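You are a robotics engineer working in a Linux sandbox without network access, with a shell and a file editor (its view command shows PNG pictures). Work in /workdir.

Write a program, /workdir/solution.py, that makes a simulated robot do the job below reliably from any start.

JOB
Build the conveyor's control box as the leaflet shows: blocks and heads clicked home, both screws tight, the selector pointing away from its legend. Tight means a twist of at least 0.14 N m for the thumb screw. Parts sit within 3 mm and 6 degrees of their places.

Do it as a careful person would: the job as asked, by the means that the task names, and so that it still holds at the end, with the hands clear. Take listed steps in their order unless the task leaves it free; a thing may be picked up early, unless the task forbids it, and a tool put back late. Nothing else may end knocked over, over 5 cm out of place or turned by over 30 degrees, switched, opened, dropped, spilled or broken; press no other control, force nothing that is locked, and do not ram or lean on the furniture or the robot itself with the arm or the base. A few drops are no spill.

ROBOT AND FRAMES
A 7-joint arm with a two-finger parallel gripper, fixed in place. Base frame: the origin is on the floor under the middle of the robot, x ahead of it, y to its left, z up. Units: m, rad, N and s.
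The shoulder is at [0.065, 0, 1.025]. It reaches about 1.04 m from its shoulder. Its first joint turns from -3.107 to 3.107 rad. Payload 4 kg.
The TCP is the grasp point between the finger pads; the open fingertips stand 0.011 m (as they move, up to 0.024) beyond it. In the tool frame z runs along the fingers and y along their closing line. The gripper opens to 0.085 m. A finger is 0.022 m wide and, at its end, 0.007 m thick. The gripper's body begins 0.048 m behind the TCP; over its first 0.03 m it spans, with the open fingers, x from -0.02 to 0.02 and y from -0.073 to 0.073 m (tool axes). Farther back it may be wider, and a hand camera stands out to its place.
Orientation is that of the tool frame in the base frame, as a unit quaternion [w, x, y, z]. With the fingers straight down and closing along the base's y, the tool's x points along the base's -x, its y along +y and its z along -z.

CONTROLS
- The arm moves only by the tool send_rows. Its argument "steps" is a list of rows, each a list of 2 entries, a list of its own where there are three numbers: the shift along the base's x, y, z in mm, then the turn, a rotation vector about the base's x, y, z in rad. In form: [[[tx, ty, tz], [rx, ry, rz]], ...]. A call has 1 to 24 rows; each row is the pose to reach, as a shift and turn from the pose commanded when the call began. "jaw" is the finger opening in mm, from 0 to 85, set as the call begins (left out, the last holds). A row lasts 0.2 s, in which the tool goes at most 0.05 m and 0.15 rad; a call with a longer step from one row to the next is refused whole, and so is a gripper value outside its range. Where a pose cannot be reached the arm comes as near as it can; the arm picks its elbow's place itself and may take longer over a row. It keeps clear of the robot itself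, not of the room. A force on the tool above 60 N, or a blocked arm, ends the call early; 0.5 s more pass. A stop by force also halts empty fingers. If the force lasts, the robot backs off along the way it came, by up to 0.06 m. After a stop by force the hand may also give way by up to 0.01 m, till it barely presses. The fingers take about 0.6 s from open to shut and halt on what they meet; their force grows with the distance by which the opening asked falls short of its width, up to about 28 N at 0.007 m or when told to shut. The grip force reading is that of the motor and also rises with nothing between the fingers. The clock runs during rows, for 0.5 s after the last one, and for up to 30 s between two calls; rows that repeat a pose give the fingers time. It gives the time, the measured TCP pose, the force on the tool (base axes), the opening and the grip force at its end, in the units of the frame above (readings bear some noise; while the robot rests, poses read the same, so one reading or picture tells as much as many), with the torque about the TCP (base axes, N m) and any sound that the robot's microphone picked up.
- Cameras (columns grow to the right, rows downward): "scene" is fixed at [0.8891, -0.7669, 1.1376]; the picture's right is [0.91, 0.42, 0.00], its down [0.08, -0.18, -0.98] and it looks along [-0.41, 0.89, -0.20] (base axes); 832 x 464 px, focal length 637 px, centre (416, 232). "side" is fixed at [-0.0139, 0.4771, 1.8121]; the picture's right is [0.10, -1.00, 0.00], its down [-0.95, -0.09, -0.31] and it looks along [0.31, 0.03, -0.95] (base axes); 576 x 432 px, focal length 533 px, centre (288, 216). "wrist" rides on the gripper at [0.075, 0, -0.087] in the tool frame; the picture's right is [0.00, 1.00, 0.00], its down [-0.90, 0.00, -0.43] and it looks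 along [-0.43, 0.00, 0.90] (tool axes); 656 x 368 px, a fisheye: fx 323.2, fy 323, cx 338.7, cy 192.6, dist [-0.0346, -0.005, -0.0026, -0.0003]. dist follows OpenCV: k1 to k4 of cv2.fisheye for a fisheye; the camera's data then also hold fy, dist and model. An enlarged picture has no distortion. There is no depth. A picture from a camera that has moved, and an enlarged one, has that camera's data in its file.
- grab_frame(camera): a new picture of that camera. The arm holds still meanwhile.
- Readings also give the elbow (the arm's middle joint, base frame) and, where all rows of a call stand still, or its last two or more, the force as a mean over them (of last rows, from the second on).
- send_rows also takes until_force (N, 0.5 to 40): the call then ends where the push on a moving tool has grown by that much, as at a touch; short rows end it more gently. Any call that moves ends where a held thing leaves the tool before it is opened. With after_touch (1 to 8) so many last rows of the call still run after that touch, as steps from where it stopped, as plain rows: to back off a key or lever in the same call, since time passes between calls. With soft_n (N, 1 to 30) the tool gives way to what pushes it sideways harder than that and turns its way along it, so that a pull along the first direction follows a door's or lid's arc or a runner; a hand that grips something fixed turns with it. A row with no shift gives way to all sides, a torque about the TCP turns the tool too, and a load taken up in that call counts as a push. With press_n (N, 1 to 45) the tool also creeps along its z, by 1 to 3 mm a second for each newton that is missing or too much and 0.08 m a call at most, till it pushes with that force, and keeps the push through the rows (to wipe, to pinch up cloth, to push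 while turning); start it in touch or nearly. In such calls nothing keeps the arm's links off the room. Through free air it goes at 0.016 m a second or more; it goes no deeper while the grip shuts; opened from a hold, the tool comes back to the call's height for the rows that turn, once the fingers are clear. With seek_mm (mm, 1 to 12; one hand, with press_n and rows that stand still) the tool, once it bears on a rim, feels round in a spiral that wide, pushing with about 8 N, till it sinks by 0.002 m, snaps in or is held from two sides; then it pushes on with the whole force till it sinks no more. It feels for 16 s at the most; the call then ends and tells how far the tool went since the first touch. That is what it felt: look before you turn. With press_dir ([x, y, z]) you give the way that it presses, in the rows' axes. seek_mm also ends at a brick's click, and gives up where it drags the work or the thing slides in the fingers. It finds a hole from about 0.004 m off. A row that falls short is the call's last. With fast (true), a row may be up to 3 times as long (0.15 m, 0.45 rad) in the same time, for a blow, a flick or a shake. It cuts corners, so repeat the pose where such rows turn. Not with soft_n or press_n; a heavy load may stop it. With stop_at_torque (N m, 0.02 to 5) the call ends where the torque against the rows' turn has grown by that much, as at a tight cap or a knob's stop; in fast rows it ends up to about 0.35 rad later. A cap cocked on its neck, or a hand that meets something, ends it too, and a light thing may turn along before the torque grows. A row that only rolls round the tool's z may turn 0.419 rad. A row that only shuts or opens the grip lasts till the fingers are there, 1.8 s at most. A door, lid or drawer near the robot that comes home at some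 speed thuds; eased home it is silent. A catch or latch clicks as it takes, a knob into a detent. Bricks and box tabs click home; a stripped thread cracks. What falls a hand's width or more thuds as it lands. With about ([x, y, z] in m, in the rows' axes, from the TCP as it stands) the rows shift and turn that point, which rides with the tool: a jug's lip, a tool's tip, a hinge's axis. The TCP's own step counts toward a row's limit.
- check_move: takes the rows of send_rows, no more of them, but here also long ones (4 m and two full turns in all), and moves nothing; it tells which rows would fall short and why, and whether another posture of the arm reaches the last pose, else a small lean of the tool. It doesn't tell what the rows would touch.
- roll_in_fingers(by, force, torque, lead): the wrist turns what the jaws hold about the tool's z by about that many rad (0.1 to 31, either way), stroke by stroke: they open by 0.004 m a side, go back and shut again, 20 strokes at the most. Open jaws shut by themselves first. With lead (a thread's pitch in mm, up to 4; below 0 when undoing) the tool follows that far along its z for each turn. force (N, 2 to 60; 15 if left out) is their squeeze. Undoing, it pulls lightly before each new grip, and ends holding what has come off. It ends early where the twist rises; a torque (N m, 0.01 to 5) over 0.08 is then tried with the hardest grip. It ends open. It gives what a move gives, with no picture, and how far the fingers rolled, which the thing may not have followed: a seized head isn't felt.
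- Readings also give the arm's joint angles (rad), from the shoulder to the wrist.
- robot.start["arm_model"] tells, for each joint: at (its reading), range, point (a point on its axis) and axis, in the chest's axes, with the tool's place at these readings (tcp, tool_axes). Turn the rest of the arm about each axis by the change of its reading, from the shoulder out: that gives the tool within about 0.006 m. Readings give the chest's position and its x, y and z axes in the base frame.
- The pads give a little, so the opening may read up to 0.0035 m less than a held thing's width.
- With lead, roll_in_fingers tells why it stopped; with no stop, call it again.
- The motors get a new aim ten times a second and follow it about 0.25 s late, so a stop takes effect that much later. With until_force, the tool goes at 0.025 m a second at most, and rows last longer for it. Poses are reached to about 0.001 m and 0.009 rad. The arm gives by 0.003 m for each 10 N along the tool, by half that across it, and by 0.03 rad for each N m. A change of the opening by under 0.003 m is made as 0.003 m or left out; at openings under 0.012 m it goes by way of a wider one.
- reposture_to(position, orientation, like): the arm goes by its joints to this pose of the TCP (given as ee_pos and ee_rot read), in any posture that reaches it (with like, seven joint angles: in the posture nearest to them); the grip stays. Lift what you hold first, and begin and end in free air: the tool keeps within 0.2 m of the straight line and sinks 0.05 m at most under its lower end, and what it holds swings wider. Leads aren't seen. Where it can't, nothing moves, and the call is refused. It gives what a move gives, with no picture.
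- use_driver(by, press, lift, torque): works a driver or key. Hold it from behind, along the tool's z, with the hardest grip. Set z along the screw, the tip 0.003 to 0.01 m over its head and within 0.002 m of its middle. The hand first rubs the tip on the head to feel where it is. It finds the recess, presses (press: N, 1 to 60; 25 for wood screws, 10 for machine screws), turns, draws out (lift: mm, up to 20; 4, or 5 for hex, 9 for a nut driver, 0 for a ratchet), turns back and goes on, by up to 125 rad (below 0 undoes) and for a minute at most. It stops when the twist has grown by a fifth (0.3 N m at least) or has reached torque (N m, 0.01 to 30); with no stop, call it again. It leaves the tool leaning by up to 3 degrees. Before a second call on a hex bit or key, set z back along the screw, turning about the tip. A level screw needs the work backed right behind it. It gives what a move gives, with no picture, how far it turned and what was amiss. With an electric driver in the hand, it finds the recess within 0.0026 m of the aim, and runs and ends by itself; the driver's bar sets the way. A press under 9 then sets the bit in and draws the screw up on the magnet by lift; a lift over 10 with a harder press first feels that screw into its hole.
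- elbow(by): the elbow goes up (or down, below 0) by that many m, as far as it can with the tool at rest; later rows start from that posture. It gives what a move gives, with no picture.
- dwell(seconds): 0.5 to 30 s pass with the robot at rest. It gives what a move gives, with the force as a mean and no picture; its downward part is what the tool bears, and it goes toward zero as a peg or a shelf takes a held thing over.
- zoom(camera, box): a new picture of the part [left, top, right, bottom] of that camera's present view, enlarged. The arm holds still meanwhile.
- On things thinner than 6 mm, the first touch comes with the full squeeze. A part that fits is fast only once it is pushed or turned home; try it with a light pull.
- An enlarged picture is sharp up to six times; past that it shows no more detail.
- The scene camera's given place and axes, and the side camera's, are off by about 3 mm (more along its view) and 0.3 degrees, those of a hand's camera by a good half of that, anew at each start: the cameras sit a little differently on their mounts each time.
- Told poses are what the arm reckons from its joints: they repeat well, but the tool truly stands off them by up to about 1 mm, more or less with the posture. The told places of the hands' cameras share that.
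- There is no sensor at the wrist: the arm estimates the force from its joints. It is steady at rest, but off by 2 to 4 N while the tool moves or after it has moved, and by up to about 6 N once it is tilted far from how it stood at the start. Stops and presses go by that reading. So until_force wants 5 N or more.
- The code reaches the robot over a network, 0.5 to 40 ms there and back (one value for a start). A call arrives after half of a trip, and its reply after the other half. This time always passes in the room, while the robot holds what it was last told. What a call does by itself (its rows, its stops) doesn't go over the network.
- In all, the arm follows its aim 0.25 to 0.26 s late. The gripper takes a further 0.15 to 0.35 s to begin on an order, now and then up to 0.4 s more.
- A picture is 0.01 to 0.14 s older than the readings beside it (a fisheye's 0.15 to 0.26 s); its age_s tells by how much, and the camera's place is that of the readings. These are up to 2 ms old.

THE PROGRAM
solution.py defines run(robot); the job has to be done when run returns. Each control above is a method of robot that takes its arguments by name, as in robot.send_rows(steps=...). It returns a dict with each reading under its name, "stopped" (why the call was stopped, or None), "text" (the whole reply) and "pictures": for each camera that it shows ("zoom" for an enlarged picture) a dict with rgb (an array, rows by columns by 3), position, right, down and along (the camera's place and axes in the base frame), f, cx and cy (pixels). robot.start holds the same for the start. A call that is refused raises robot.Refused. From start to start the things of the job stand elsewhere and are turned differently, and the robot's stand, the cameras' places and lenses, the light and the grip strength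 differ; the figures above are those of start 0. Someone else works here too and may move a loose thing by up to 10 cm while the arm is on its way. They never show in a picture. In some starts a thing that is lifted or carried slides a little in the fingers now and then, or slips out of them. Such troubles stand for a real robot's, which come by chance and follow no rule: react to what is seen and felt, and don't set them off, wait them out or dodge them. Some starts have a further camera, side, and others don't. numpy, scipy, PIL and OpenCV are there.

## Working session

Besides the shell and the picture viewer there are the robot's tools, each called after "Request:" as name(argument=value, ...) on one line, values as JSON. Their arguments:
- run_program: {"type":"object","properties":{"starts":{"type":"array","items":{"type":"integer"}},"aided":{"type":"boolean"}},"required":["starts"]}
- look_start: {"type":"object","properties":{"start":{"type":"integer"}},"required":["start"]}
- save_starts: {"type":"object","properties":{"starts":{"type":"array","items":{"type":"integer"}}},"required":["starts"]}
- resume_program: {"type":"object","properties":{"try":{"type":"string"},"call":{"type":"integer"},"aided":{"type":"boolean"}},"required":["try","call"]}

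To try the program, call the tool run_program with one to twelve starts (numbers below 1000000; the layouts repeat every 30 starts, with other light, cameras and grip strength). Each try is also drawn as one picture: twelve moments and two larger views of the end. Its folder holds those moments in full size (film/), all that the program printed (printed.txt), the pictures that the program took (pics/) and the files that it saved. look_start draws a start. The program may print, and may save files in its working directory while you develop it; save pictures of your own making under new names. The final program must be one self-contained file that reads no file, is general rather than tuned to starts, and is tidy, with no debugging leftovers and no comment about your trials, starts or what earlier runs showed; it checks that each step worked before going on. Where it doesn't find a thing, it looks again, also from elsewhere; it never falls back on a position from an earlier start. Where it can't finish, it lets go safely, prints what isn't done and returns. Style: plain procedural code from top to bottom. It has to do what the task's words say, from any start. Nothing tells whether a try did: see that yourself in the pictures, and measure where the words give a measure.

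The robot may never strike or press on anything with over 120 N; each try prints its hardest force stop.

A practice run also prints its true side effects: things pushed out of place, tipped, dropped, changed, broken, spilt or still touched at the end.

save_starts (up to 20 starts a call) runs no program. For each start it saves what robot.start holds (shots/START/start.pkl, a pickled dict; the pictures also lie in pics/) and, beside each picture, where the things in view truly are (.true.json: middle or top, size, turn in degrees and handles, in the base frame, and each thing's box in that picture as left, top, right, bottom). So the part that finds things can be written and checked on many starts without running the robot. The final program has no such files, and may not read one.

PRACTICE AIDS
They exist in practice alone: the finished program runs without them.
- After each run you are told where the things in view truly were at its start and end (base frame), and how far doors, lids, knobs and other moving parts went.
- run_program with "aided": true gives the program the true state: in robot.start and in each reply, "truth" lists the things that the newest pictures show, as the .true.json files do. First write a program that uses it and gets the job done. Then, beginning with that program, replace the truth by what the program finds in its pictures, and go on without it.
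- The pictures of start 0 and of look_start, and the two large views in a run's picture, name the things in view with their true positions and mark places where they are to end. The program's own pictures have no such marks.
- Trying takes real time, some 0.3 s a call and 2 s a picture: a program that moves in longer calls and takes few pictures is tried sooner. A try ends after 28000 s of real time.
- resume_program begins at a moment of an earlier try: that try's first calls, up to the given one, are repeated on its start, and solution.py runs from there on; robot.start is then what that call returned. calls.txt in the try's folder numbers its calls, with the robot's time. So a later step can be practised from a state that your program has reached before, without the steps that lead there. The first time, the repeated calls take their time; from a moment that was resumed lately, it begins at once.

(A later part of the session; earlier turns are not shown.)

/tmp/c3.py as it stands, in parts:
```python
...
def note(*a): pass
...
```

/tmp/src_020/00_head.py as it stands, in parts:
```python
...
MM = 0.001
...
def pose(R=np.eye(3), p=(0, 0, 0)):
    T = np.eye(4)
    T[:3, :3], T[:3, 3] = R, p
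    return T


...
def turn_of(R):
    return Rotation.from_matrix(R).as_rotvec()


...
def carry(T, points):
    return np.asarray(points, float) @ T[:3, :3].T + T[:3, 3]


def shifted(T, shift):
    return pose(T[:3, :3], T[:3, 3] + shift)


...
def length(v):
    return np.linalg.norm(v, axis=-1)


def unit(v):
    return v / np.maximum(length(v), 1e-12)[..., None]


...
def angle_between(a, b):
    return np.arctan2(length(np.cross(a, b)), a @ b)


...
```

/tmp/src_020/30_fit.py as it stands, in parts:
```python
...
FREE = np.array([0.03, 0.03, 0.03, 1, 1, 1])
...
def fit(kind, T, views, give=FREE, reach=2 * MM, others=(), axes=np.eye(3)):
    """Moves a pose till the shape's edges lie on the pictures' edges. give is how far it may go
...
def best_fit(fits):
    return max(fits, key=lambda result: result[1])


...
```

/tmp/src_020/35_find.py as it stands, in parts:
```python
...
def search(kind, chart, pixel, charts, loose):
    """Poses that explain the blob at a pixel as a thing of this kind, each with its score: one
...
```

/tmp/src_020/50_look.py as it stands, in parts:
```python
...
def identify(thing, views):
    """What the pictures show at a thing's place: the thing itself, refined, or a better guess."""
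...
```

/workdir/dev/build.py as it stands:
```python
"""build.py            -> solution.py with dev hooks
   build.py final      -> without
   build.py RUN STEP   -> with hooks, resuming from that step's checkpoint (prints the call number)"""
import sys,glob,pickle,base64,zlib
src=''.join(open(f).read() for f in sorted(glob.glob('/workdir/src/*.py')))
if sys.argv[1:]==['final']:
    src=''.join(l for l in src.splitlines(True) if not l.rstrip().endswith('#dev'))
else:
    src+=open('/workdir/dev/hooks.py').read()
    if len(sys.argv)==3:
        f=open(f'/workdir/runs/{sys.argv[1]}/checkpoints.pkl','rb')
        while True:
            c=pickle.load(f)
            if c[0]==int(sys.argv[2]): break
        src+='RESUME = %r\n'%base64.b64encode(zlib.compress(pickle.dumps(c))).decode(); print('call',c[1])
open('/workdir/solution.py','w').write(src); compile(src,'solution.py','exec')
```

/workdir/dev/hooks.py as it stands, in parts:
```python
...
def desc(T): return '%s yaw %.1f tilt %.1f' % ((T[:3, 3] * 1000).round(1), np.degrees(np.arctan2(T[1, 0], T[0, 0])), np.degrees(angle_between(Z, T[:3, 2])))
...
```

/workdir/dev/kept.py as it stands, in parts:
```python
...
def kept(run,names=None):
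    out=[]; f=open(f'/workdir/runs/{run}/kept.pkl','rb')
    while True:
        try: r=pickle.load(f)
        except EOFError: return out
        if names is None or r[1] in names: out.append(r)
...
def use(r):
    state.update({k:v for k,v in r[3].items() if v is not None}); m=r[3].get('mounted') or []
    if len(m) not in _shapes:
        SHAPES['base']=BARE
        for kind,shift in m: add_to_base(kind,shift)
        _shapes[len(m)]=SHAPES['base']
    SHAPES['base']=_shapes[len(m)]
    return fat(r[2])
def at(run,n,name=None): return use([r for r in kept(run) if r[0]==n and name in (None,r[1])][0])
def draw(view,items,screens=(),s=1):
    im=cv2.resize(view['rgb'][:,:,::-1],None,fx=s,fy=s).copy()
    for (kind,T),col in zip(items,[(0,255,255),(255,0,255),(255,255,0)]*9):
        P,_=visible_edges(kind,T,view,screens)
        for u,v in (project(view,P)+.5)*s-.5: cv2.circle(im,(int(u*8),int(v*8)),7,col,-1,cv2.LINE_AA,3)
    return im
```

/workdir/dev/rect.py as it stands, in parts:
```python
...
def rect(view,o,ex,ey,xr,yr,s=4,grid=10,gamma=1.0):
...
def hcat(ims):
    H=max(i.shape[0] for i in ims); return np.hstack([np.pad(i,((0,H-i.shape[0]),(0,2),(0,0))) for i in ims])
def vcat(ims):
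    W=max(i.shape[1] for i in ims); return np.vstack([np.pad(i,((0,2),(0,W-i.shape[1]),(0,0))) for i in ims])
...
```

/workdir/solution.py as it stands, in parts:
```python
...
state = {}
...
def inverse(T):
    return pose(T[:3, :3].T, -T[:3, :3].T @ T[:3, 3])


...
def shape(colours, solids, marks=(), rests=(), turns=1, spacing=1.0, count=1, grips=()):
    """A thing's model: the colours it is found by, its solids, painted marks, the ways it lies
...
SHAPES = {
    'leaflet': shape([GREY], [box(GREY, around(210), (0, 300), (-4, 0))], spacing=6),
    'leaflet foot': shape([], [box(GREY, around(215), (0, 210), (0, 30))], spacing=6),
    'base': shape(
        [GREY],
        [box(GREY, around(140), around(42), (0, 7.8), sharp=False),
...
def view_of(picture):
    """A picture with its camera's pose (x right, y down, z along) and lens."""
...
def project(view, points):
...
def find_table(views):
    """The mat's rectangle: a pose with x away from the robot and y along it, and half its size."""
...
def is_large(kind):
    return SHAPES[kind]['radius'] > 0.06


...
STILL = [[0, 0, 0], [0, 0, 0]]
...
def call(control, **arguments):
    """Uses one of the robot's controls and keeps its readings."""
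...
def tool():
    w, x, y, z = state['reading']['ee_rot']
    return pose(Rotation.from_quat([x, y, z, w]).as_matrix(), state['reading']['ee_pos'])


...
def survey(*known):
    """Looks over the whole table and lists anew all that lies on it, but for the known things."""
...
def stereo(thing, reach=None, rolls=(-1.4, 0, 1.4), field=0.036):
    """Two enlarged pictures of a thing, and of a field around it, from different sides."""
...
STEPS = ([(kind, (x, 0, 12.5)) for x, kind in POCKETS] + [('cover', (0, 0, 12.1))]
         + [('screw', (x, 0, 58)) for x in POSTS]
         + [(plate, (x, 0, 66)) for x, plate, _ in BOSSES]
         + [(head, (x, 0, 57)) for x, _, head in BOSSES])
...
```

```bash
cd /workdir; pkill -f c3.py; python3 dev/build.py; cat >> solution.py <<'E'

def run(robot):
    lens = view_of(robot.start['pictures']['wrist'])
    state.update(robot=robot, reading=robot.start, aim=None, snaps=0, held=None, lens=lens, vary=0,
                 z=0.74, table=None, base={}, things=[], calibrated=False, mount_error=np.eye(4),
                 left={kind: SHAPES[kind]['count'] for kind, _ in STEPS})
    state['mount'] = inverse(tool()) @ lens['told']
    pictures = [view_of(state['robot'].start['pictures'][name]) for name in ('scene', 'wrist')]
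    state['table'] = find_table(pictures)
    survey()
    real = close_up
    def twice(points):
        before = tool()
        a = real(points)
        call('send_rows', steps=[STILL] * 1) if False else call('dwell', seconds=1)
        b = real(points)
        ga, gb = (np.float32(cv2.cvtColor(v['rgb'], cv2.COLOR_RGB2GRAY)) for v in (a, b))
        shift, q = cv2.phaseCorrelate(cv2.GaussianBlur(ga,(0,0),1.5), cv2.GaussianBlur(gb,(0,0),1.5), cv2.createHanningWindow(ga.shape[::-1], cv2.CV_32F))
        mid = points.mean(0)
        note('still?', 'image', np.array(shift) * 200 / a['focal'][0], 'told', (project(b, mid) - project(a, mid)) * 200 / a['focal'][0], 'tool', (tool() - before)[:3, 3] * 1000, round(q, 2))
        return b
    globals()['close_up'] = twice
    for thing in [t for t in state['things'] if not is_large(t['kind'])][:7]:
        stereo(thing)
E
```

```text
(no output)
```

Request:
run_program(starts=[21,49])

```text
start 21: the program ran to its end; ended at 157 s after 83 calls; force stops 0; side effects: none; picture: runs/021_start21/film.png
truly, at the start (base frame, m): control box base middle [0.525, 0.104, 0.771], turned -88.0 degrees; control box cover middle [0.619, -0.273, 0.769], turned -76.0 degrees; green legend plate middle [0.494, 0.286, 0.742], turned -176.0 degrees; white legend plate middle [0.68, 0.364, 0.745], turned 141.0 degrees; yellow legend plate middle [0.28, 0.431, 0.742], turned -51.0 degrees; green contact block middle [0.319, 0.248, 0.756], turned -156.0 degrees; lamp block middle [0.389, 0.186, 0.756], turned 67.0 degrees; green contact block middle [0.308, 0.182, 0.756], turned 29.0 degrees; green contact block middle [0.355, 0.135, 0.756], turned -93.0 degrees; red contact block middle [0.488, 0.362, 0.756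], turned -128.0 degrees; red contact block middle [0.537, 0.505, 0.756], turned -175.0 degrees; terminal block middle [0.359, 0.538, 0.754], turned 148.0 degrees; thumb screw middle [0.563, -0.118, 0.754], turned 28.0 degrees; thumb screw middle [0.446, 0.091, 0.754], turned -45.0 degrees; green button head middle [0.432, 0.028, 0.754], turned -99.0 degrees; selector head middle [0.288, -0.226, 0.761], turned -23.0 degrees
truly, at the end (base frame, m): control box base middle [0.525, 0.104, 0.771], turned -88.0 degrees; control box cover middle [0.619, -0.273, 0.769], turned -76.0 degrees; green legend plate middle [0.494, 0.286, 0.742], turned -176.0 degrees; white legend plate middle [0.68, 0.364, 0.745], turned 141.0 degrees; yellow legend plate middle [0.28, 0.431, 0.742], turned -51.0 degrees; green contact block middle [0.319, 0.248, 0.756], turned -156.0 degrees; lamp block middle [0.389, 0.186, 0.756], turned 67.0 degrees; green contact block middle [0.308, 0.182, 0.756], turned 29.0 degrees; green contact block middle [0.355, 0.135, 0.756], turned -93.0 degrees; red contact block middle [0.488, 0.362, 0.756], turned -128.0 degrees; red contact block middle [0.537, 0.505, 0.756], turned -175.0 degrees; terminal block middle [0.359, 0.538, 0.754], turned 148.0 degrees; thumb screw middle [0.563, -0.118, 0.754], turned 28.0 degrees; thumb screw middle [0.446, 0.091, 0.754], turned -45.0 degrees; green button head middle [0.432, 0.028, 0.754], turned -99.0 degrees; selector head middle [0.288, -0.226, 0.761], turned -23.0 degrees

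start 49: the program ran to its end; ended at 147 s after 83 calls; force stops 0; side effects: none; picture: runs/021_start49/film.png
truly, at the start (base frame, m): control box base middle [0.443, 0.354, 0.771], turned -45.0 degrees; control box cover middle [0.591, 0.369, 0.769], turned -44.0 degrees; green legend plate middle [0.095, 0.459, 0.742], turned 54.0 degrees; white legend plate middle [0.219, 0.663, 0.753], turned 152.0 degrees; yellow legend plate middle [0.465, 0.551, 0.742], turned -175.0 degrees; green contact block middle [0.02, 0.58, 0.756], turned 70.0 degrees; lamp block middle [0.247, 0.336, 0.756], turned -62.0 degrees; green contact block middle [0.333, 0.305, 0.756], turned -122.0 degrees; green contact block middle [0.299, 0.509, 0.756], turned -158.0 degrees; red contact block middle [0.28, 0.773, 0.756], turned -106.0 degrees; red contact block middle [0.136, 0.679, 0.756], turned 114.0 degrees; terminal block middle [0.425, 0.677, 0.754], turned 86.0 degrees; thumb screw middle [0.591, 0.267, 0.754], turned -44.0 degrees; thumb screw middle [0.468, 0.147, 0.754], turned 7.0 degrees; green button head middle [0.342, 0.213, 0.754], turned -124.0 degrees; selector head middle [0.687, -0.007, 0.761], turned 153.0 degrees
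truly, at the end (base frame, m): control box base middle [0.443, 0.354, 0.771], turned -45.0 degrees; control box cover middle [0.591, 0.369, 0.769], turned -44.0 degrees; green legend plate middle [0.095, 0.459, 0.742], turned 54.0 degrees; white legend plate middle [0.219, 0.663, 0.753], turned 152.0 degrees; yellow legend plate middle [0.465, 0.551, 0.742], turned -175.0 degrees; green contact block middle [0.02, 0.58, 0.756], turned 70.0 degrees; lamp block middle [0.247, 0.336, 0.756], turned -62.0 degrees; green contact block middle [0.333, 0.305, 0.756], turned -122.0 degrees; green contact block middle [0.299, 0.509, 0.756], turned -158.0 degrees; red contact block middle [0.28, 0.773, 0.756], turned -106.0 degrees; red contact block middle [0.136, 0.679, 0.756], turned 114.0 degrees; terminal block middle [0.425, 0.677, 0.754], turned 86.0 degrees; thumb screw middle [0.591, 0.267, 0.754], turned -44.0 degrees; thumb screw middle [0.468, 0.147, 0.754], turned 7.0 degrees; green button head middle [0.342, 0.213, 0.754], turned -124.0 degrees; selector head middle [0.687, -0.007, 0.761], turned 153.0 degrees
```

```bash
cd /workdir; python3 dev/build.py; grep -h "still?" runs/021_*/log.txt
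```

```text
29 still? image [0.01 0.08] told [-0.17 -0.03] tool [ 0.1 -0.1  0.1] 0.99
34 still? image [0.23 0.06] told [-0.16 -0.32] tool [ 0.   0.1 -0.1] 0.27
38 still? image [0.02 0.65] told [-0.12  0.78] tool [0.1 0.  0.3] 1.27
42 still? image [0.08 0.04] told [0.   0.05] tool [0. 0. 0.] 1.32
46 still? image [ 0.31 -0.01] told [ 0.14 -0.11] tool [0.1 0.  0.1] 0.94
50 still? image [-0.15  0.22] told [-0.09 -0.07] tool [0.  0.  0.1] 0.92
54 still? image [0.1  0.01] told [-0.    0.01] tool [0. 0. 0.] 1.15
58 still? image [-0.11 -0.13] told [-0.13 -0.12] tool [0.1 0.  0. ] 0.92
62 still? image [ 0.13 -0.02] told [-0.03  0.03] tool [0.1 0.  0. ] 1.16
66 still? image [0.15 0.12] told [ 0.02 -0.02] tool [0. 0. 0.] 1.14
71 still? image [0.14 0.04] told [-0.03 -0.09] tool [ 0.   0.  -0.1] 1.07
75 still? image [0.05 0.12] told [0.02 0.07] tool [ 0.   0.  -0.1] 1.07
79 still? image [-0.    0.16] told [0.03 0.04] tool [ 0.   0.  -0.1] 1.15
83 still? image [-0.05  0.28] told [0.2  0.16] tool [-0.2  0.  -0.4] 1.03
28 still? image [0.05 0.03] told [ 0.03 -0.11] tool [-0.1  0.  -0.1] 0.82
33 still? image [0.45 0.06] told [ 0.25 -0.01] tool [-0.2  0.  -0.2] 0.72
37 still? image [0.04 0.12] told [0.06 0.  ] tool [-0.1  0.  -0.1] 1.12
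41 still? image [0.28 0.13] told [0.09 0.11] tool [ 0.  -0.1 -0.2] 0.96
45 still? image [0.11 0.3 ] told [0.07 0.08] tool [0.  0.1 0.1] 1.04
49 still? image [ 0.22 -0.12] told [0.03 0.01] tool [ 0.   0.  -0.2] 1.0
53 still? image [0.21 0.07] told [ 0.18 -0.1 ] tool [0.1 0.1 0.1] 1.0
57 still? image [0.1  0.08] told [-0.01  0.01] tool [0. 0. 0.] 1.1
62 still? image [-0.31  0.29] told [-0.28  0.19] tool [ 0.  -0.1 -0.3] 0.96
66 still? image [0.12 0.03] told [0.11 0.05] tool [-0.1  0.   0.1] 1.01
70 still? image [0.24 0.03] told [0.12 0.01] tool [0.  0.1 0. ] 1.1
74 still? image [0.23 0.11] told [ 0.08 -0.  ] tool [0.  0.1 0. ] 0.84
79 still? image [0.02 0.03] told [-0.02 -0.04] tool [ 0.   0.  -0.1] 1.04
83 still? image [0.05 0.  ] told [-0.01  0.01] tool [0. 0. 0.] 1.1
```

```bash
cd /workdir; export OPENBLAS_NUM_THREADS=1; cat > /tmp/c4.py <<'E'
exec(open('/workdir/dev/kept.py').read())
def note(*a): pass
ims=[]
for run,n in [('020_start49',481),('020_start21',409),('020_start15',430),('020_start21',460)]:
    views,thing,others=at(run,n,'inspect')
    state['things']=others+[thing]; state['base']=others[0]
    res=identify(thing,views); T=res['T']; kind=res['kind']; print(run,n,desc(T),round(res['share'],2))
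    rays=[];Fs=[]
    for v in views:
        A=v['camera'][:3,:3]
        F,s=best_fit([fit(kind,shifted(T,A@(x*MM,y*MM,0)),[v],FREE*(1,1,1,.1,.1,1),1*MM) for x in (-3,-1.5,0,1.5,3) for y in (-3,-1.5,0,1.5,3)])
        print('   single',desc(F),round(s,2)); rays.append((v['camera'][:3,3],unit(F[:3,3]-v['camera'][:3,3]))); Fs.append(F)
    (a,u),(b,w)=rays; t=np.linalg.lstsq(np.c_[u,-w],b-a,rcond=None)[0]; p,q=a+u*t[0],b+w*t[1]
    print('   rays meet',(p+q)*500,'miss %.2f'%(length(p-q)*1000),'angle %.2f'%angle_between(u,w))
    F,s=fit(kind,pose(Fs[0][:3,:3],(p+q)/2),views,FREE*(1,1,1,.1,.1,1),0.6*MM); print('   joint',desc(F),round(s,2))
    ims.append(np.hstack([draw(v,[(kind,F)]) for v in views]))
cv2.imwrite('/tmp/a.png',cv2.resize(np.vstack([np.hstack(ims[:2]),np.hstack(ims[2:])]),None,fx=.7,fy=.7,interpolation=cv2.INTER_AREA))
E
python3 /tmp/c4.py
```

```text
020_start49 481 [216.33 657.89 750.4 ] yaw 152.77 tilt 26.8 0.67
   single [216.76 659.61 750.93] yaw 152.50 tilt 27.8 0.92
   single [216.51 657.9  749.81] yaw 152.17 tilt 26.2 0.86
   rays meet [216.498 658.837 749.473] miss 1.77 angle 0.53
   joint [216.69 658.4  750.25] yaw 152.34 tilt 30.0 0.57
020_start21 409 [493.39 281.05 741.12] yaw -175.24 tilt 0.0 0.64
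   single [494.21 281.31 741.79] yaw -175.12 tilt 1.7 0.84
   single [493.35 281.13 740.93] yaw -175.16 tilt 0.6 0.82
   rays meet [493.849 281.114 741.863] miss 0.83 angle 0.59
   joint [493.41 281.09 741.21] yaw -175.23 tilt 0.7 0.63
020_start15 430 [212.63 733.63 741.53] yaw 119.13 tilt 0.0 0.66
   single [212.93 734.03 740.69] yaw 118.92 tilt 1.7 0.85
   single [213.02 732.98 738.98] yaw 119.17 tilt 0.3 0.89
   rays meet [212.732 733.569 740.415] miss 0.97 angle 0.59
   joint [212.72 733.69 741.05] yaw 119.07 tilt 2.1 0.68
020_start21 460 [676.04 359.18 744.86] yaw 141.41 tilt 5.8 0.64
   single [676.83 360.08 744.4 ] yaw 141.27 tilt 5.8 0.83
   single [675.89 359.08 744.69] yaw 141.22 tilt 7.0 0.85
   rays meet [676.347 359.612 745.643] miss 1.20 angle 0.59
   joint [675.94 359.08 744.82] yaw 141.25 tilt 6.3 0.67
```

View /tmp/a.png

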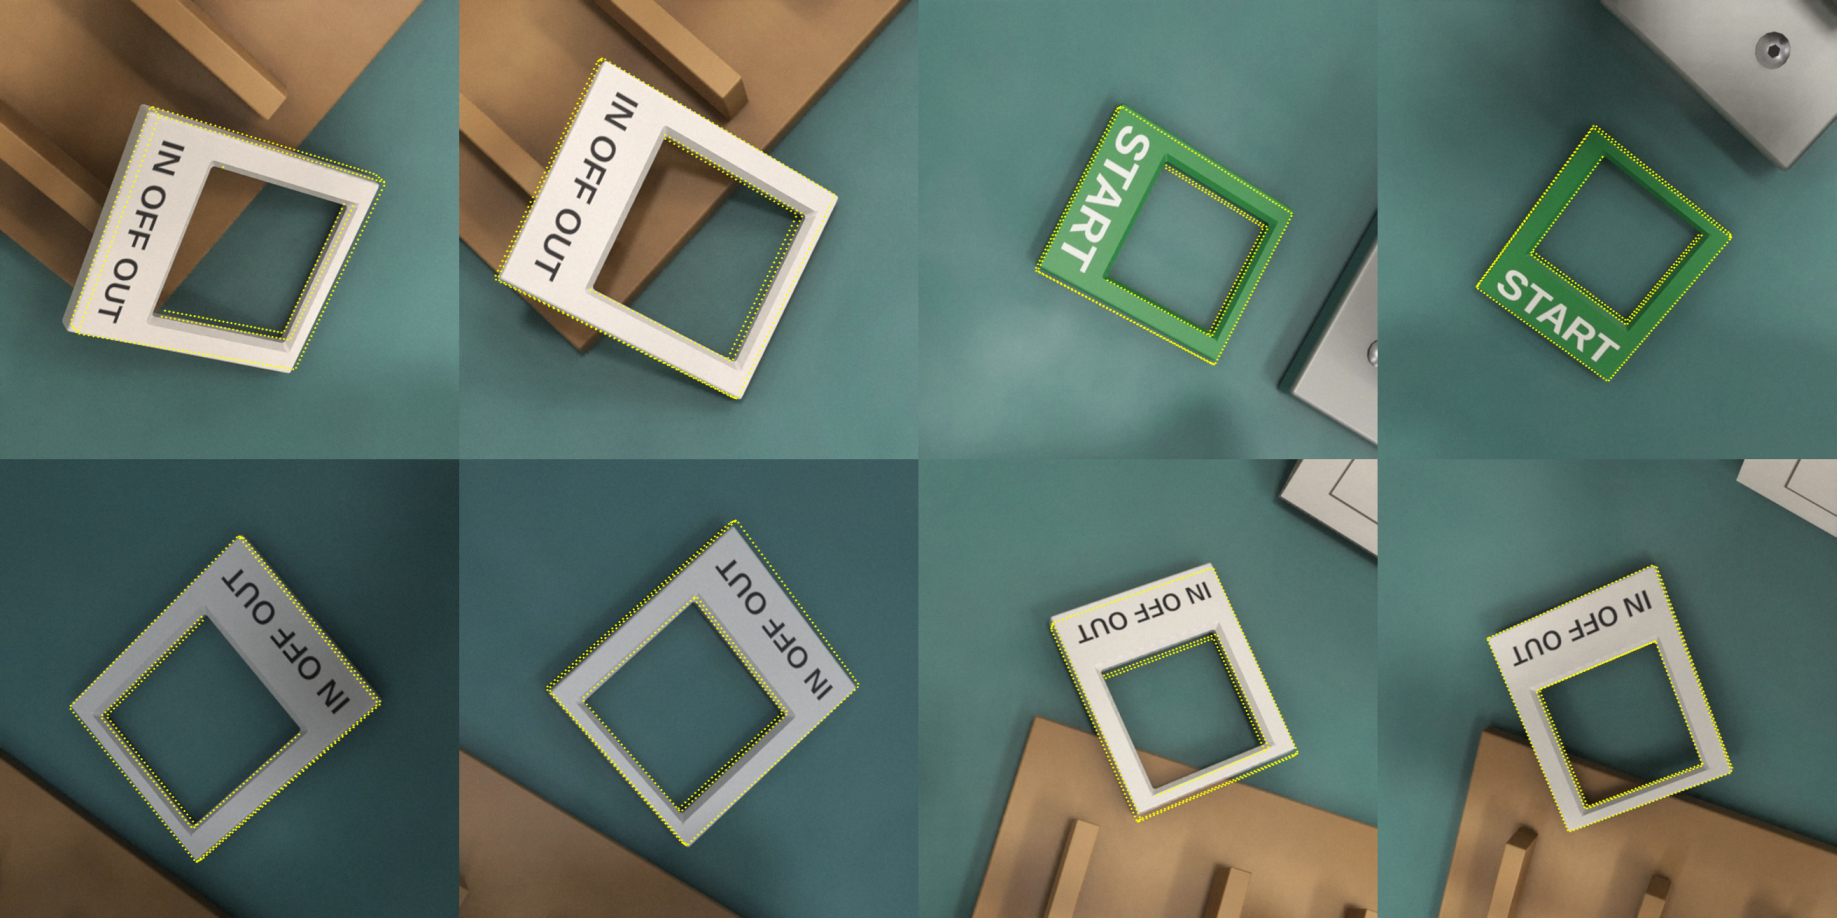

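```bash
cd /workdir; export OPENBLAS_NUM_THREADS=1; cat > /tmp/c5.py <<'E'
exec(open('/workdir/dev/kept.py').read())
view,kind,seat,base=at('020_start21',526,'seat')
a=draw(view,[(kind,base['T']@pose(p=seat))])
view,held,base=at('020_start21',545,'held')
b=draw(view,[('white plate',base['T']@pose(p=seat)),(held['kind'],view['tool']@held['H'])])
cv2.imwrite('/tmp/a.png',np.hstack([a,b]))
E
python3 /tmp/c5.py; grep -h -B3 "seen at" runs/0{19,20}_*/log.txt | grep -A3 " touch \| pressed" | grep "seen at" | awk '{print $NF}' | sort -n | tr '\n' ' '
```

```text
0.36 0.47 0.49 0.5 0.53 0.54 0.54 0.55 0.57 0.58 0.59 0.59 0.6 0.62 0.65 0.67 0.68 0.68 0.68 0.69 0.7 0.7 0.7 0.71 0.71 0.72 0.73 0.73 0.73 0.73 0.74 0.74 0.74 0.74 0.74 0.74 0.75 0.75 0.75 0.76 0.76 0.76 0.77 0.77 0.77 0.77 0.78 0.78 0.78 0.78 0.78 0.78 0.78 0.79 0.79 0.79 0.8 0.8 0.8 0.8 0.8 0.8 0.81 0.81 0.81 0.81 0.81 0.81 0.81 0.81 0.82 0.82 0.82 0.82 0.82 0.83 0.83 0.83 0.84 0.84 0.84 0.85 0.85 0.85 0.85 0.85 0.85 0.85 0.86 0.86 0.86 0.87 0.87 0.89 0.89 0.89 0.89 0.89 0.89 0.89 0.9 0.9 0.9 0.9 0.92 0.93 0.94 0.94 0.94 0.94 0.95 
```

View /tmp/a.png

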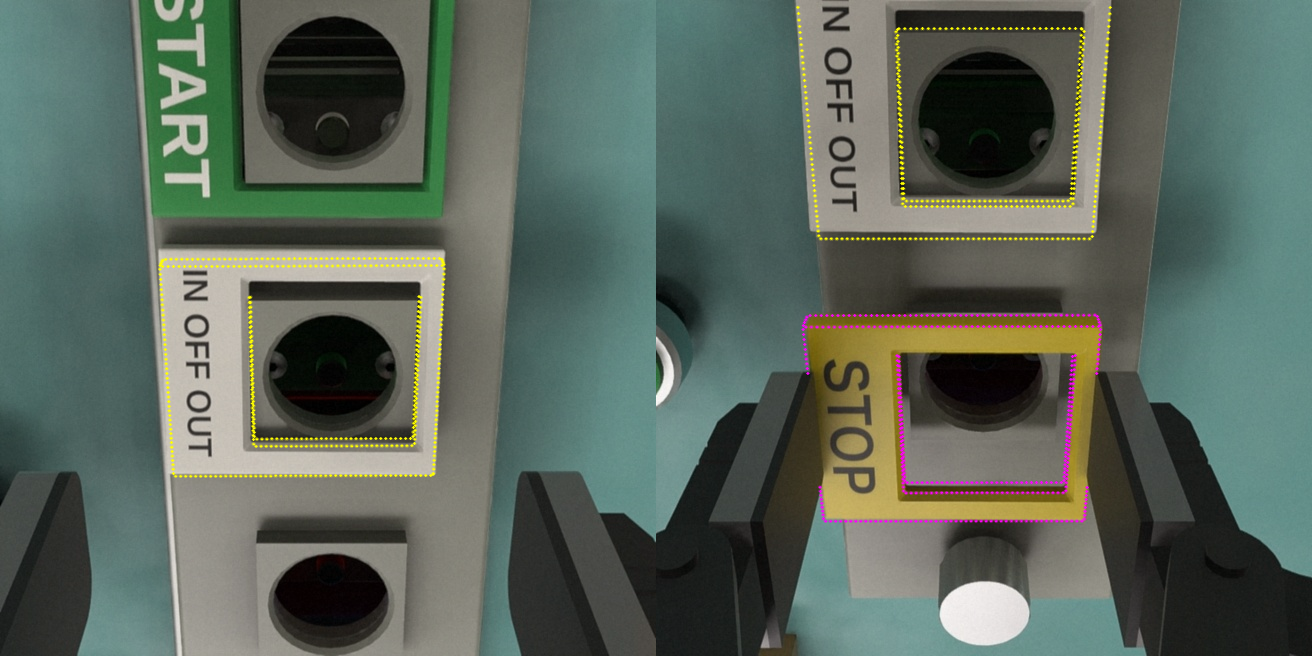

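```bash
cd /workdir; export OPENBLAS_NUM_THREADS=1; cat > /tmp/c6.py <<'E'
exec(open('/workdir/dev/kept.py').read())
import glob,re
def note(*a): pass
for run in sorted(glob.glob('/workdir/runs/020_*')):
    run=run.split('/')[-1]; log=open(f'/workdir/runs/{run}/log.txt').read().splitlines()
    recs=[r for r in kept(run,['held']) if r[2][1]['kind'].endswith('plate')]
    for r in recs:
        n=r[0]; i=[k for k,l in enumerate(log) if l.startswith(f'{n} in hand')][0]
        if not log[i+1].startswith(f'{n} base') or ' touch ' not in log[i+2]: continue
        view,held,base=use(r); kind=held['kind']; hand=view['tool']; T=hand@held['H']
        used=log[i].split('in hand')[1]
        give=np.array([3*MM,0.3*MM,3*MM,0.0005,0.3,0.0005])
        F,s=best_fit([fit(kind,shifted(T,hand[:3,:3]@(x*MM,0,z*MM)),[view],give,1*MM,axes=hand[:3,:3]) for x in (-2,0,2) for z in (-1,1.5)])
        H=inverse(hand)@F
        nxt=' '.join(re.sub(r'\] \[.*','',l.split(' ',1)[1]).replace("pressed {'seek_mm': 2}",'seek').replace('pressed {}','pr') for l in log[i+2:i+5] if 'touch' in l or 'seek' in l)
        print(run[9:],n,kind[0],'%.0f'%(held['width']*1000),re.sub(r'\s+',' ',used).replace(' moved','')[1:],'| free',((H-held['H'])[:3,3]*1000).round(1),np.degrees(turn_of(H[:3,:3]@held['H'][:3,:3].T))[1].round(1),round(s,2),'|',re.sub(r'\s+',' ',nxt),'x',hand[:2,0].round(1))
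E
python3 /tmp/c6.py
```

```text
11 409 g 47 [ 0.02 0. -0.75] 0.5 0.57 0.57 0.9 | free [-0.7  0.4  0.2] -0.3 0.75 | touch [0.11 0.19 0.28 x [ 0.6 -0.8]
11 431 w 47 [ 0. 0. -0.7] -0.0 0.64 0.64 0.7 | free [-0.8  0.3  0.5] -1.0 0.73 | touch [0.39 0.04 0.19 x [ 0.6 -0.8]
11 478 y 47 [-0.05 -0. 1.32] -1.3 0.56 0.56 1.8 | free [ 1.4 -0.5 -0.8] 0.5 0.74 | touch [0.42 0.47 3.07 seek [ 1.42 -1.03 -1.43 x [-0.6  0.8]
12 441 g 47 [-0.01 -0. -0.52] 0.1 0.59 0.59 0.6 | free [-2.  -0.4  2.2] -2.1 0.71 | touch [0.78 0.32 2.06 x [0.8 0.6]
12 466 w 47 [ 0.02 0. -1.08] 0.3 0.55 0.55 1.2 | free [-0.4 -0.6 -0.4] -0.2 0.73 | touch [-0.09 -0.35 -0.16 x [0.8 0.5]
12 492 y 47 [ 0.01 -0. -0.78] 0.5 0.54 0.54 0.9 | free [-0.5 -0.5 -0.1] -0.1 0.75 | touch [-0.01 -0.52 -0.12 x [0.8 0.6]
13 554 g 47 [ 0. 0. -0.05] -0.1 0.43 0.43 0.1 | free [-1.   0.4  0.1] 4.3 0.74 | touch [-0.23 -0.08 3.9  x [0. 1.]
13 577 w 47 [ 0.02 0. -0.9 ] 0.6 0.58 0.58 1.1 | free [-0.5  0.4 -0.2] 0.1 0.72 | touch [ 0.23 -0.07 3.72 x [0. 1.]
13 605 y 47 [-0.01 -0. 0.16] -0.2 0.62 0.62 0.2 | free [-0.2 -0.4  0.5] -0.4 0.79 | touch [-0.8 0.08 0.23 x [-0. -1.]
14 481 g 47 [-0.02 0. -0.04] -0.5 0.65 0.65 0.2 | free [-0.2  0.3  0.2] -0.7 0.72 | touch [ 0.51 -0.07 -0.81 x [-0.1 -1. ]
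14 529 w 47 [-0.06 0. 0.55] -1.8 0.73 0.73 1.2 | free [ 0.7  0.2 -0.5] -0.8 0.81 | touch [ 0.02 0.81 -0.58 x [-0.1 -1. ]
14 552 y 47 [0.01 0. 0.82] 0.3 0.66 0.66 0.9 | free [ 1.   0.2 -0.2] -0.4 0.79 | touch [0.61 0.71 2.79 seek [ 0.01 1.11 -0.61 x [-0.1 -1. ]
15 415 g 47 [ 0. 0. -0.55] -0.0 0.48 0.48 0.6 | free [ 2.   0.  -3.3] 2.2 0.64 | touch [-0.18 -0.52 3.39 x [0.8 0.6]
15 496 w 47 [-0.04 0. 0.7 ] -1.0 0.57 0.57 1.1 | free [ 3.  -0.1 -3.6] 2.4 0.68 | touch [0.89 0.22 3.35 seek [-0.31 -1.58 -0.45 x [0.8 0.6]
15 526 y 47 [-0.02 0. -0.32] -0.6 0.54 0.54 0.5 | free [ 0.1 -0.6 -0.5] -0.4 0.73 | touch [-0.12 0.01 3. seek [-0.32 -1.79 -0.6  x [0.8 0.6]
16 662 g 47 [ 0.07 0. -0.88] 0.4 0.59 0.59 1.0 | free [-1.4  0.2  0.1] 3.5 0.77 | touch [ 0.38 -0.07 1.02 x [ 0.7 -0.8]
16 686 w 47 [ 0.05 -0. -1.31] 1.4 0.52 0.52 1.8 | free [-0.9 -0.5  0.1] 0.3 0.67 | touch [0.28 0.38 1.27 x [-0.7  0.7]
16 711 y 47 [ 0.57 -0. 1.36] -0.8 0.67 0.54 1.8 | free [ 1.7 -0.2 -0.3] 0.6 0.8 | touch [0.64 0.19 2.28 x [-0.7  0.8]
17 435 g 47 [-0.03 0. 0.48] -1.0 0.74 0.74 0.8 | free [ 0.5  0.2 -0.3] -0.3 0.79 | touch [-0.33 0.71 -0.27 x [ 0.4 -0.9]
17 456 w 47 [-0.02 -0. -0.28] -0.5 0.51 0.51 0.4 | free [ 0.2 -0.6 -0.6] -0.2 0.69 | touch [ 1.22 -0.4 -0.29 x [-0.4  0.9]
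17 500 y 47 [-0.02 0. -0.31] -0.6 0.63 0.63 0.5 | free [-0.   0.4 -0.3] -0.6 0.79 | touch [ 0.18 0.44 -0.36 x [ 0.4 -0.9]
20 405 g 47 [-1.06 0. 1.96] -1.6 0.66 0.57 2.7 | free [ 0.6  0.5 -0.5] 0.6 0.72 | touch [ 0.31 -1.15 -1.72 x [-0.7  0.7]
20 431 w 47 [ 0.05 -0. -0.29] 0.2 0.45 0.45 0.3 | free [-2.7 -0.1  2.6] 0.9 0.64 | touch [-0.13 -0.29 0.62 x [ 0.7 -0.7]
20 546 y 47 [-0.02 0. -0.17] -0.5 0.54 0.54 0.3 | free [ 0.8 -0.1 -1.6] 1.5 0.63 | touch [-0.15 -0.99 4.81 x [ 0.7 -0.8]
21 447 g 40 [-0.03 -0. -0.6 ] 0.1 0.56 0.56 0.6 | free [-0.6 -0.2  0.3] -0.5 0.63 | touch [ 0.39 -0.39 1.26 x [1. 0.]
21 517 w 47 [ 0.01 0. -0.22] 0.1 0.61 0.61 0.2 | free [ 1.7  0.3 -2.6] 2.1 0.75 | touch [0.63 0.15 1.91 x [-0.  1.]
21 545 y 47 [0.01 0. 0.19] 0.4 0.76 0.76 0.3 | free [-0.4  0.2  0.7] -0.1 0.78 | touch [ 0.43 -0.28 5.93 x [-0.  1.]
49 468 g 47 [-0.02 0. 0.14] -0.5 0.55 0.55 0.3 | free [ 0.2  0.4 -0.3] -0.0 0.68 | touch [ 0.21 0.01 -0.31 x [ 0.7 -0.7]
49 605 w 47 [-0.04 0. 0.59] -1.4 0.67 0.67 1.1 | free [ 0.6  0.4 -0.4] -0.5 0.8 | touch [-0.21 0.91 2.16 x [ 0.7 -0.7]
49 629 y 47 [-0.1 -0. 0.82] -0.9 0.49 0.49 1.1 | free [ 0.1 -0.5 -0.8] 5.0 0.73 | touch [0.23 0.41 0.99 x [-0.7  0.7]
6 587 g 47 [-0.01 -0. 0.12] -0.4 0.55 0.55 0.3 | free [ 0.2 -0.4 -0.2] -0.2 0.71 | touch [ 0.56 -0.02 -0.43 x [-0.7  0.7]
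6 612 w 47 [-0.03 -0. 0.81] -1.1 0.63 0.63 1.2 | free [ 0.8 -0.4 -0.4] -0.1 0.76 | touch [ 0.5 -0.05 -0.56 x [-0.7  0.7]
6 639 y 47 [-0.2 0. 1.1] -1.1 0.39 0.39 1.5 | free [-1.9  0.1  2.5] 1.4 0.61 | touch [ 0.03 0.57 -0.37 x [ 0.7 -0.7]
8 469 g 47 [-0.03 0. -0.76] -1.1 0.49 0.49 1.1 | free [-2.  -0.2  2.6] -1.9 0.58 | touch [ 0.6 -0.13 1.37 x [0. 1.]
8 493 w 47 [-0.05 -0. 1.17] -1.5 0.53 0.53 1.7 | free [-1.3 -0.2  2.9] -3.0 0.58 | touch [ 0.57 -0.51 0.06 x [0. 1.]
8 559 y 47 [-0. -0. 0.25] -0.1 0.54 0.54 0.3 | free [ 0.5 -0.5 -0.5] 0.4 0.67 | touch [ 0.13 -0.73 -0.24 x [0. 1.]
```

```bash
cd /workdir; export OPENBLAS_NUM_THREADS=1; cat > /tmp/c7.py <<'E'
exec(open('/workdir/dev/kept.py').read())
def note(*a): pass
ims=[]
for run,n in [('020_start11',None),('020_start17',None)]:
    for r in [r for r in kept(run,['inspect']) if r[2][1]['kind'] in('yellow plate','white plate')][:2]:
        views,thing,others=use(r); state['things']=others+[thing]; state['base']=others[0]
        res=identify(thing,views); kind=res['kind']
        row=[]
        for v in views:
            F,s=fit(kind,res['T'],[v],FREE*(1,1,1,.1,.1,1),MM)
            print(desc(F),round(s,2),(carry(inverse(F),v['camera'][:3,3])*1000).round())
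            row.append(rect(v,carry(F,Z*3.8*MM),F[:3,0],F[:3,1],(-23,23),(-32,21),s=9,grid=5))
        ims.append(hcat(row))
cv2.imwrite('/tmp/a.png',vcat([hcat(ims[:2]),hcat(ims[2:4])]))
E
python3 /tmp/c7.py
```

```text
[ 64.81 623.08 740.34] yaw 21.97 tilt 1.1 0.89 [ 49.  14. 193.]
[ 64.97 623.16 740.45] yaw 21.88 tilt 0.3 0.88 [-58. -26. 192.]
[292.3  675.55 743.5 ] yaw -173.25 tilt 5.8 0.81 [ 29. -42. 193.]
[291.97 676.06 743.29] yaw -173.60 tilt 6.0 0.83 [-31.  25. 193.]
[  7.87 612.38 740.04] yaw -107.37 tilt 0.6 0.92 [-53.  17. 191.]
[  8.25 612.29 740.56] yaw -107.30 tilt 0.2 0.9 [ 56. -26. 191.]
[150.98 602.1  756.68] yaw 58.16 tilt 1.5 0.82 [ 19. -54. 197.]
[150.75 602.02 756.86] yaw 58.05 tilt 1.1 0.8 [-22.  46. 196.]
```

View /tmp/a.png

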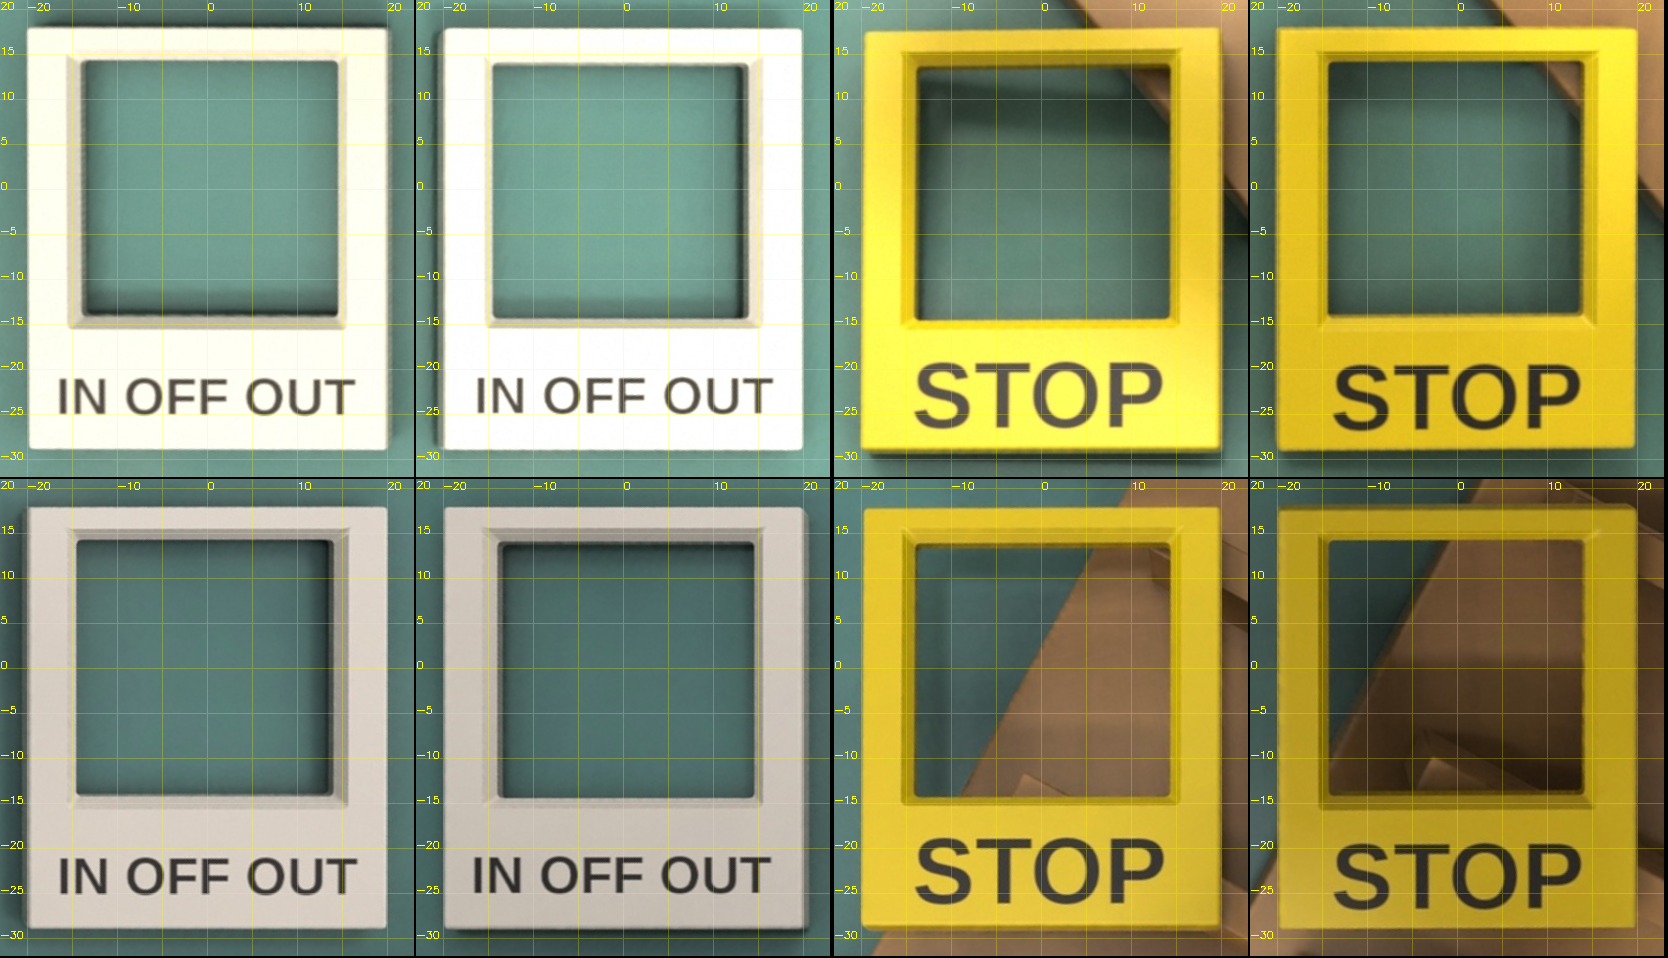

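```bash
cd /workdir; python3 - <<'E'
import glob,re,collections
c=collections.defaultdict(lambda:[0,0,0,0])
for f in sorted(glob.glob('runs/020_*/log.txt')+glob.glob('runs/019_*/log.txt')):
    for l in open(f):
        m=re.search(r'==== step \d+ (.*?) real',l)
        if m: k=m.group(1).split()[-1]; c[k][0]+=1
        if re.match(r'\d+ touch',l): c[k][1]+=1
        if 'pressed {}' in l: c[k][2]+=1
        if 'seek_mm' in l: c[k][3]+=1
print(dict(c))
E
awk '/==== step 7/,/==== step 8/' runs/020_start6/log.txt | cut -c1-170 | grep -v "^[0-9]* survey\|elbow\|identify base\|facing" | head -60
```

```text
{'block': [168, 189, 168, 7], 'cover': [24, 32, 2, 0], 'screw': [46, 53, 3, 0], 'plate': [68, 96, 22, 18], 'head': [63, 85, 78, 16], 'end': [24, 0, 0, 0]}
209 ==== step 7 cover real 1411 s cpu 237 s clock 459.4
213 identify cover [648.3 249.2 741.7] yaw -44.3 tilt 0.6 0.58
213 seated? [321.8  57.  -10.6] yaw 0.7 tilt 0.6
213 plan 0.18 width 60/74 lean 0.01 roll -1.17 False
216 before grip [ 0.25 -0.6  -0.  ] 0.58
223 gripped 60.0 30.2 [0.2, -1.1, -0.4] [-0.03  0.16  0.02]
227 base [-0.41  0.03] 0.01 0.72 2
229 in hand [0.31 0.   0.97] 0.6 0.64 0.64 moved 2.1
232 touch [0.3  0.57 0.1 ] [-0.2, -0.3, -0.4]
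239 identify cover [379.7 435.4 752.3] yaw -45.1 tilt 1.2 0.61
239 seated? [ 0.6 -1.  -0.1] yaw -0.2 tilt 1.2
239 plan 0.17 width 60/74 lean 0.02 roll 1.42 False
242 before grip [ 0.15  0.02 -0.  ] 0.69
247 gripped 60.0 29.5 [1.9, 1.9, 0.8] [0.24 0.41 0.45]
250 base [0.31 0.14] -0.09 0.72 2
252 in hand [ 0.24  0.   -0.44] 0.5 0.38 0.38 moved 1.4
255 touch [0.23 0.16 0.03] [-0.7, 0.0, -1.0]
263 identify cover [381.1 436.4 752.3] yaw -45.0 tilt 1.2 0.74
263 seated? [ 0.5  0.5 -0.2] yaw 0.1 tilt 1.2
263 plan 0.17 width 60/74 lean 0.02 roll 1.42 False
265 before grip [ 0.    0.13 -0.  ] 0.69
273 gripped 60.0 29.6 [0.2, 1.7, 1.9] [-0.47  0.79  0.69]
276 base [-0.12 -0.08] 0.03 0.69 2
278 in hand [-0.12 -0.    0.02] -0.2 0.44 0.44 moved 0.5
284 touch [0.41 0.69 0.1 ] [1.1, -1.0, -1.2]
291 identify cover [380.1 437.2 752.4] yaw -44.9 tilt 1.0 0.76
291 seated? [-0.7  0.5 -0. ] yaw 0.1 tilt 1.1
291 plan 0.16 width 60/74 lean 0.02 roll 1.42 False
293 before grip [ 0.23  0.06 -0.  ] 0.68
296 gripped 60.0 29.9 [-0.4, -0.5, 1.9] [0.6  0.39 0.38]
299 base [0.15 0.02] -0.01 0.72 2
301 in hand [ 0.69 -0.   -1.  ] 0.6 0.43 0.37 moved 2.2
306 touch [0.31 0.76 1.32] [0.4, -0.4, -1.8]
313 identify cover [379.3 434.9 752.1] yaw -45.1 tilt 1.4 0.63
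313 seated? [ 0.3 -1.7 -0.3] yaw -0.1 tilt 1.4
313 plan 0.17 width 60/74 lean 0.02 roll 1.42 False
315 before grip [0.58 0.2  0.  ] 0.7
318 gripped 60.0 30.1 [-0.8, 1.7, 0.0] [0.16 0.25 0.27]
321 base [ 0.11 -0.08] -0.01 0.72 2
323 in hand [-0.03 -0.   -0.47] -0.0 0.37 0.37 moved 0.6
326 touch [ 0.39  0.09 -0.28] [-0.7, -1.6, -0.6]
333 identify cover [380.4 436.7 752.5] yaw -45.0 tilt 1.0 0.77
333 seated? [-0.3  0.4  0. ] yaw 0.0 tilt 1.0
333 plan 0.16 width 60/74 lean 0.02 roll 1.42 False
335 before grip [ 0.28 -0.15 -0.  ] 0.72
338 gripped 60.0 30.0 [0.6, 0.2, 0.4] [ 0.5  -0.24  0.27]
341 base [-0.15  0.08] 0.01 0.71 2
343 in hand [ 0.11 -0.   -0.42] 0.2 0.44 0.44 moved 0.8
348 touch [ 0.12 -0.05  0.32] [-0.3, -0.7, -1.6]
351 MISHAP the cover does not go on its seat
360 identify cover [380.8 436.5 752.3] yaw -45.0 tilt 1.0 0.73
364 identify cover [380.8 436.5 752.1] yaw 135.0 tilt 1.0 0.76
364 seated? [0.7 1.1 0.6] yaw 180.0 tilt 1.0
364 plan 0.21 width 60/74 lean 0.02 roll 1.42 False
366 before grip [ 0.42 -0.18  0.  ] 0.73
369 gripped 60.0 30.4 [-0.2, 1.4, 1.4] [-0.12  0.3   0.25]
374 base [-0.1   0.24] 0.06 0.69 2
376 in hand [ 0.17  0.   -0.41] 0.3 0.41 0.41 moved 1.2
382 touch [0.27 0.15 0.85] [-1.4, -0.1, -1.9]
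389 identify cover [379.8 436.2 752.2] yaw -44.7 tilt 0.0 0.67
```

```bash
cd /workdir; awk '/==== step 7/,/==== step 8/' runs/020_start6/log.txt | cut -c1-170 | grep -v "^[0-9]* survey\|elbow" | tail -n +62 | head -40; grep -h "facing cover" runs/020_*/log.txt | awk '{gsub(/[\[\],]/,""); d=$4-$5; printf "%d ", d}'
```

```text
364 seated? [0.7 1.1 0.6] yaw 180.0 tilt 1.0
364 plan 0.21 width 60/74 lean 0.02 roll 1.42 False
366 before grip [ 0.42 -0.18  0.  ] 0.73
369 gripped 60.0 30.4 [-0.2, 1.4, 1.4] [-0.12  0.3   0.25]
374 base [-0.1   0.24] 0.06 0.69 2
376 in hand [ 0.17  0.   -0.41] 0.3 0.41 0.41 moved 1.2
382 touch [0.27 0.15 0.85] [-1.4, -0.1, -1.9]
389 identify cover [379.8 436.2 752.2] yaw -44.7 tilt 0.0 0.67
389 facing cover [18360, 18371]
393 identify cover [379.7 436.4 752.4] yaw 135.3 tilt 0.0 0.7
393 facing cover [18788, 18589]
393 seated? [0.2 0.  0.9] yaw -179.8 tilt 0.0
393 plan 0.2 width 60/74 lean 0.0 roll -1.72 False
395 before grip [0.16 0.14 0.  ] 0.77
402 gripped 60.0 29.5 [-2.0, -1.4, 3.3] [0.59 0.78 0.39]
406 base [0.62 0.63] -0.25 0.68 2
408 in hand [ 0.05 -0.    0.16] 0.1 0.4 0.4 moved 0.4
411 touch [0.01 0.12 1.11] [-1.2, -0.8, -2.8]
418 identify cover [380.2 436.1 752.5] yaw -44.8 tilt 0.0 0.68
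418 facing cover [18432, 18097]
418 seated? [ 0.1 -0.5  1. ] yaw 0.3 tilt 0.0
422 identify base [380.2 436.4 740.2] yaw -44.8 tilt 0.0 0.69
422 ==== step 8 screw real 2116 s cpu 386 s clock 924.2
423 238 218 221 319 -457 366 255 375 245 261 187 307 181 380 264 338 200 482 281 -244 358 207 364 97 433 168 250 256 319 276 -60 64 -11 199 335 423 208 226 
```

```bash
cd /workdir; export OPENBLAS_NUM_THREADS=1; cat > /tmp/c8.py <<'E'
exec(open('/workdir/dev/kept.py').read())
ims=[]
for n in (213,360,364,389):
    views,thing,others=at('020_start6',n,'inspect')
    ims.append(np.hstack([v['rgb'][:,:,::-1] for v in views]))
cv2.imwrite('/tmp/a.png',cv2.resize(np.vstack([np.hstack(ims[:2]),np.hstack(ims[2:])]),None,fx=.6,fy=.6,interpolation=cv2.INTER_AREA))
E
python3 /tmp/c8.py
```

```text
(no output)
```

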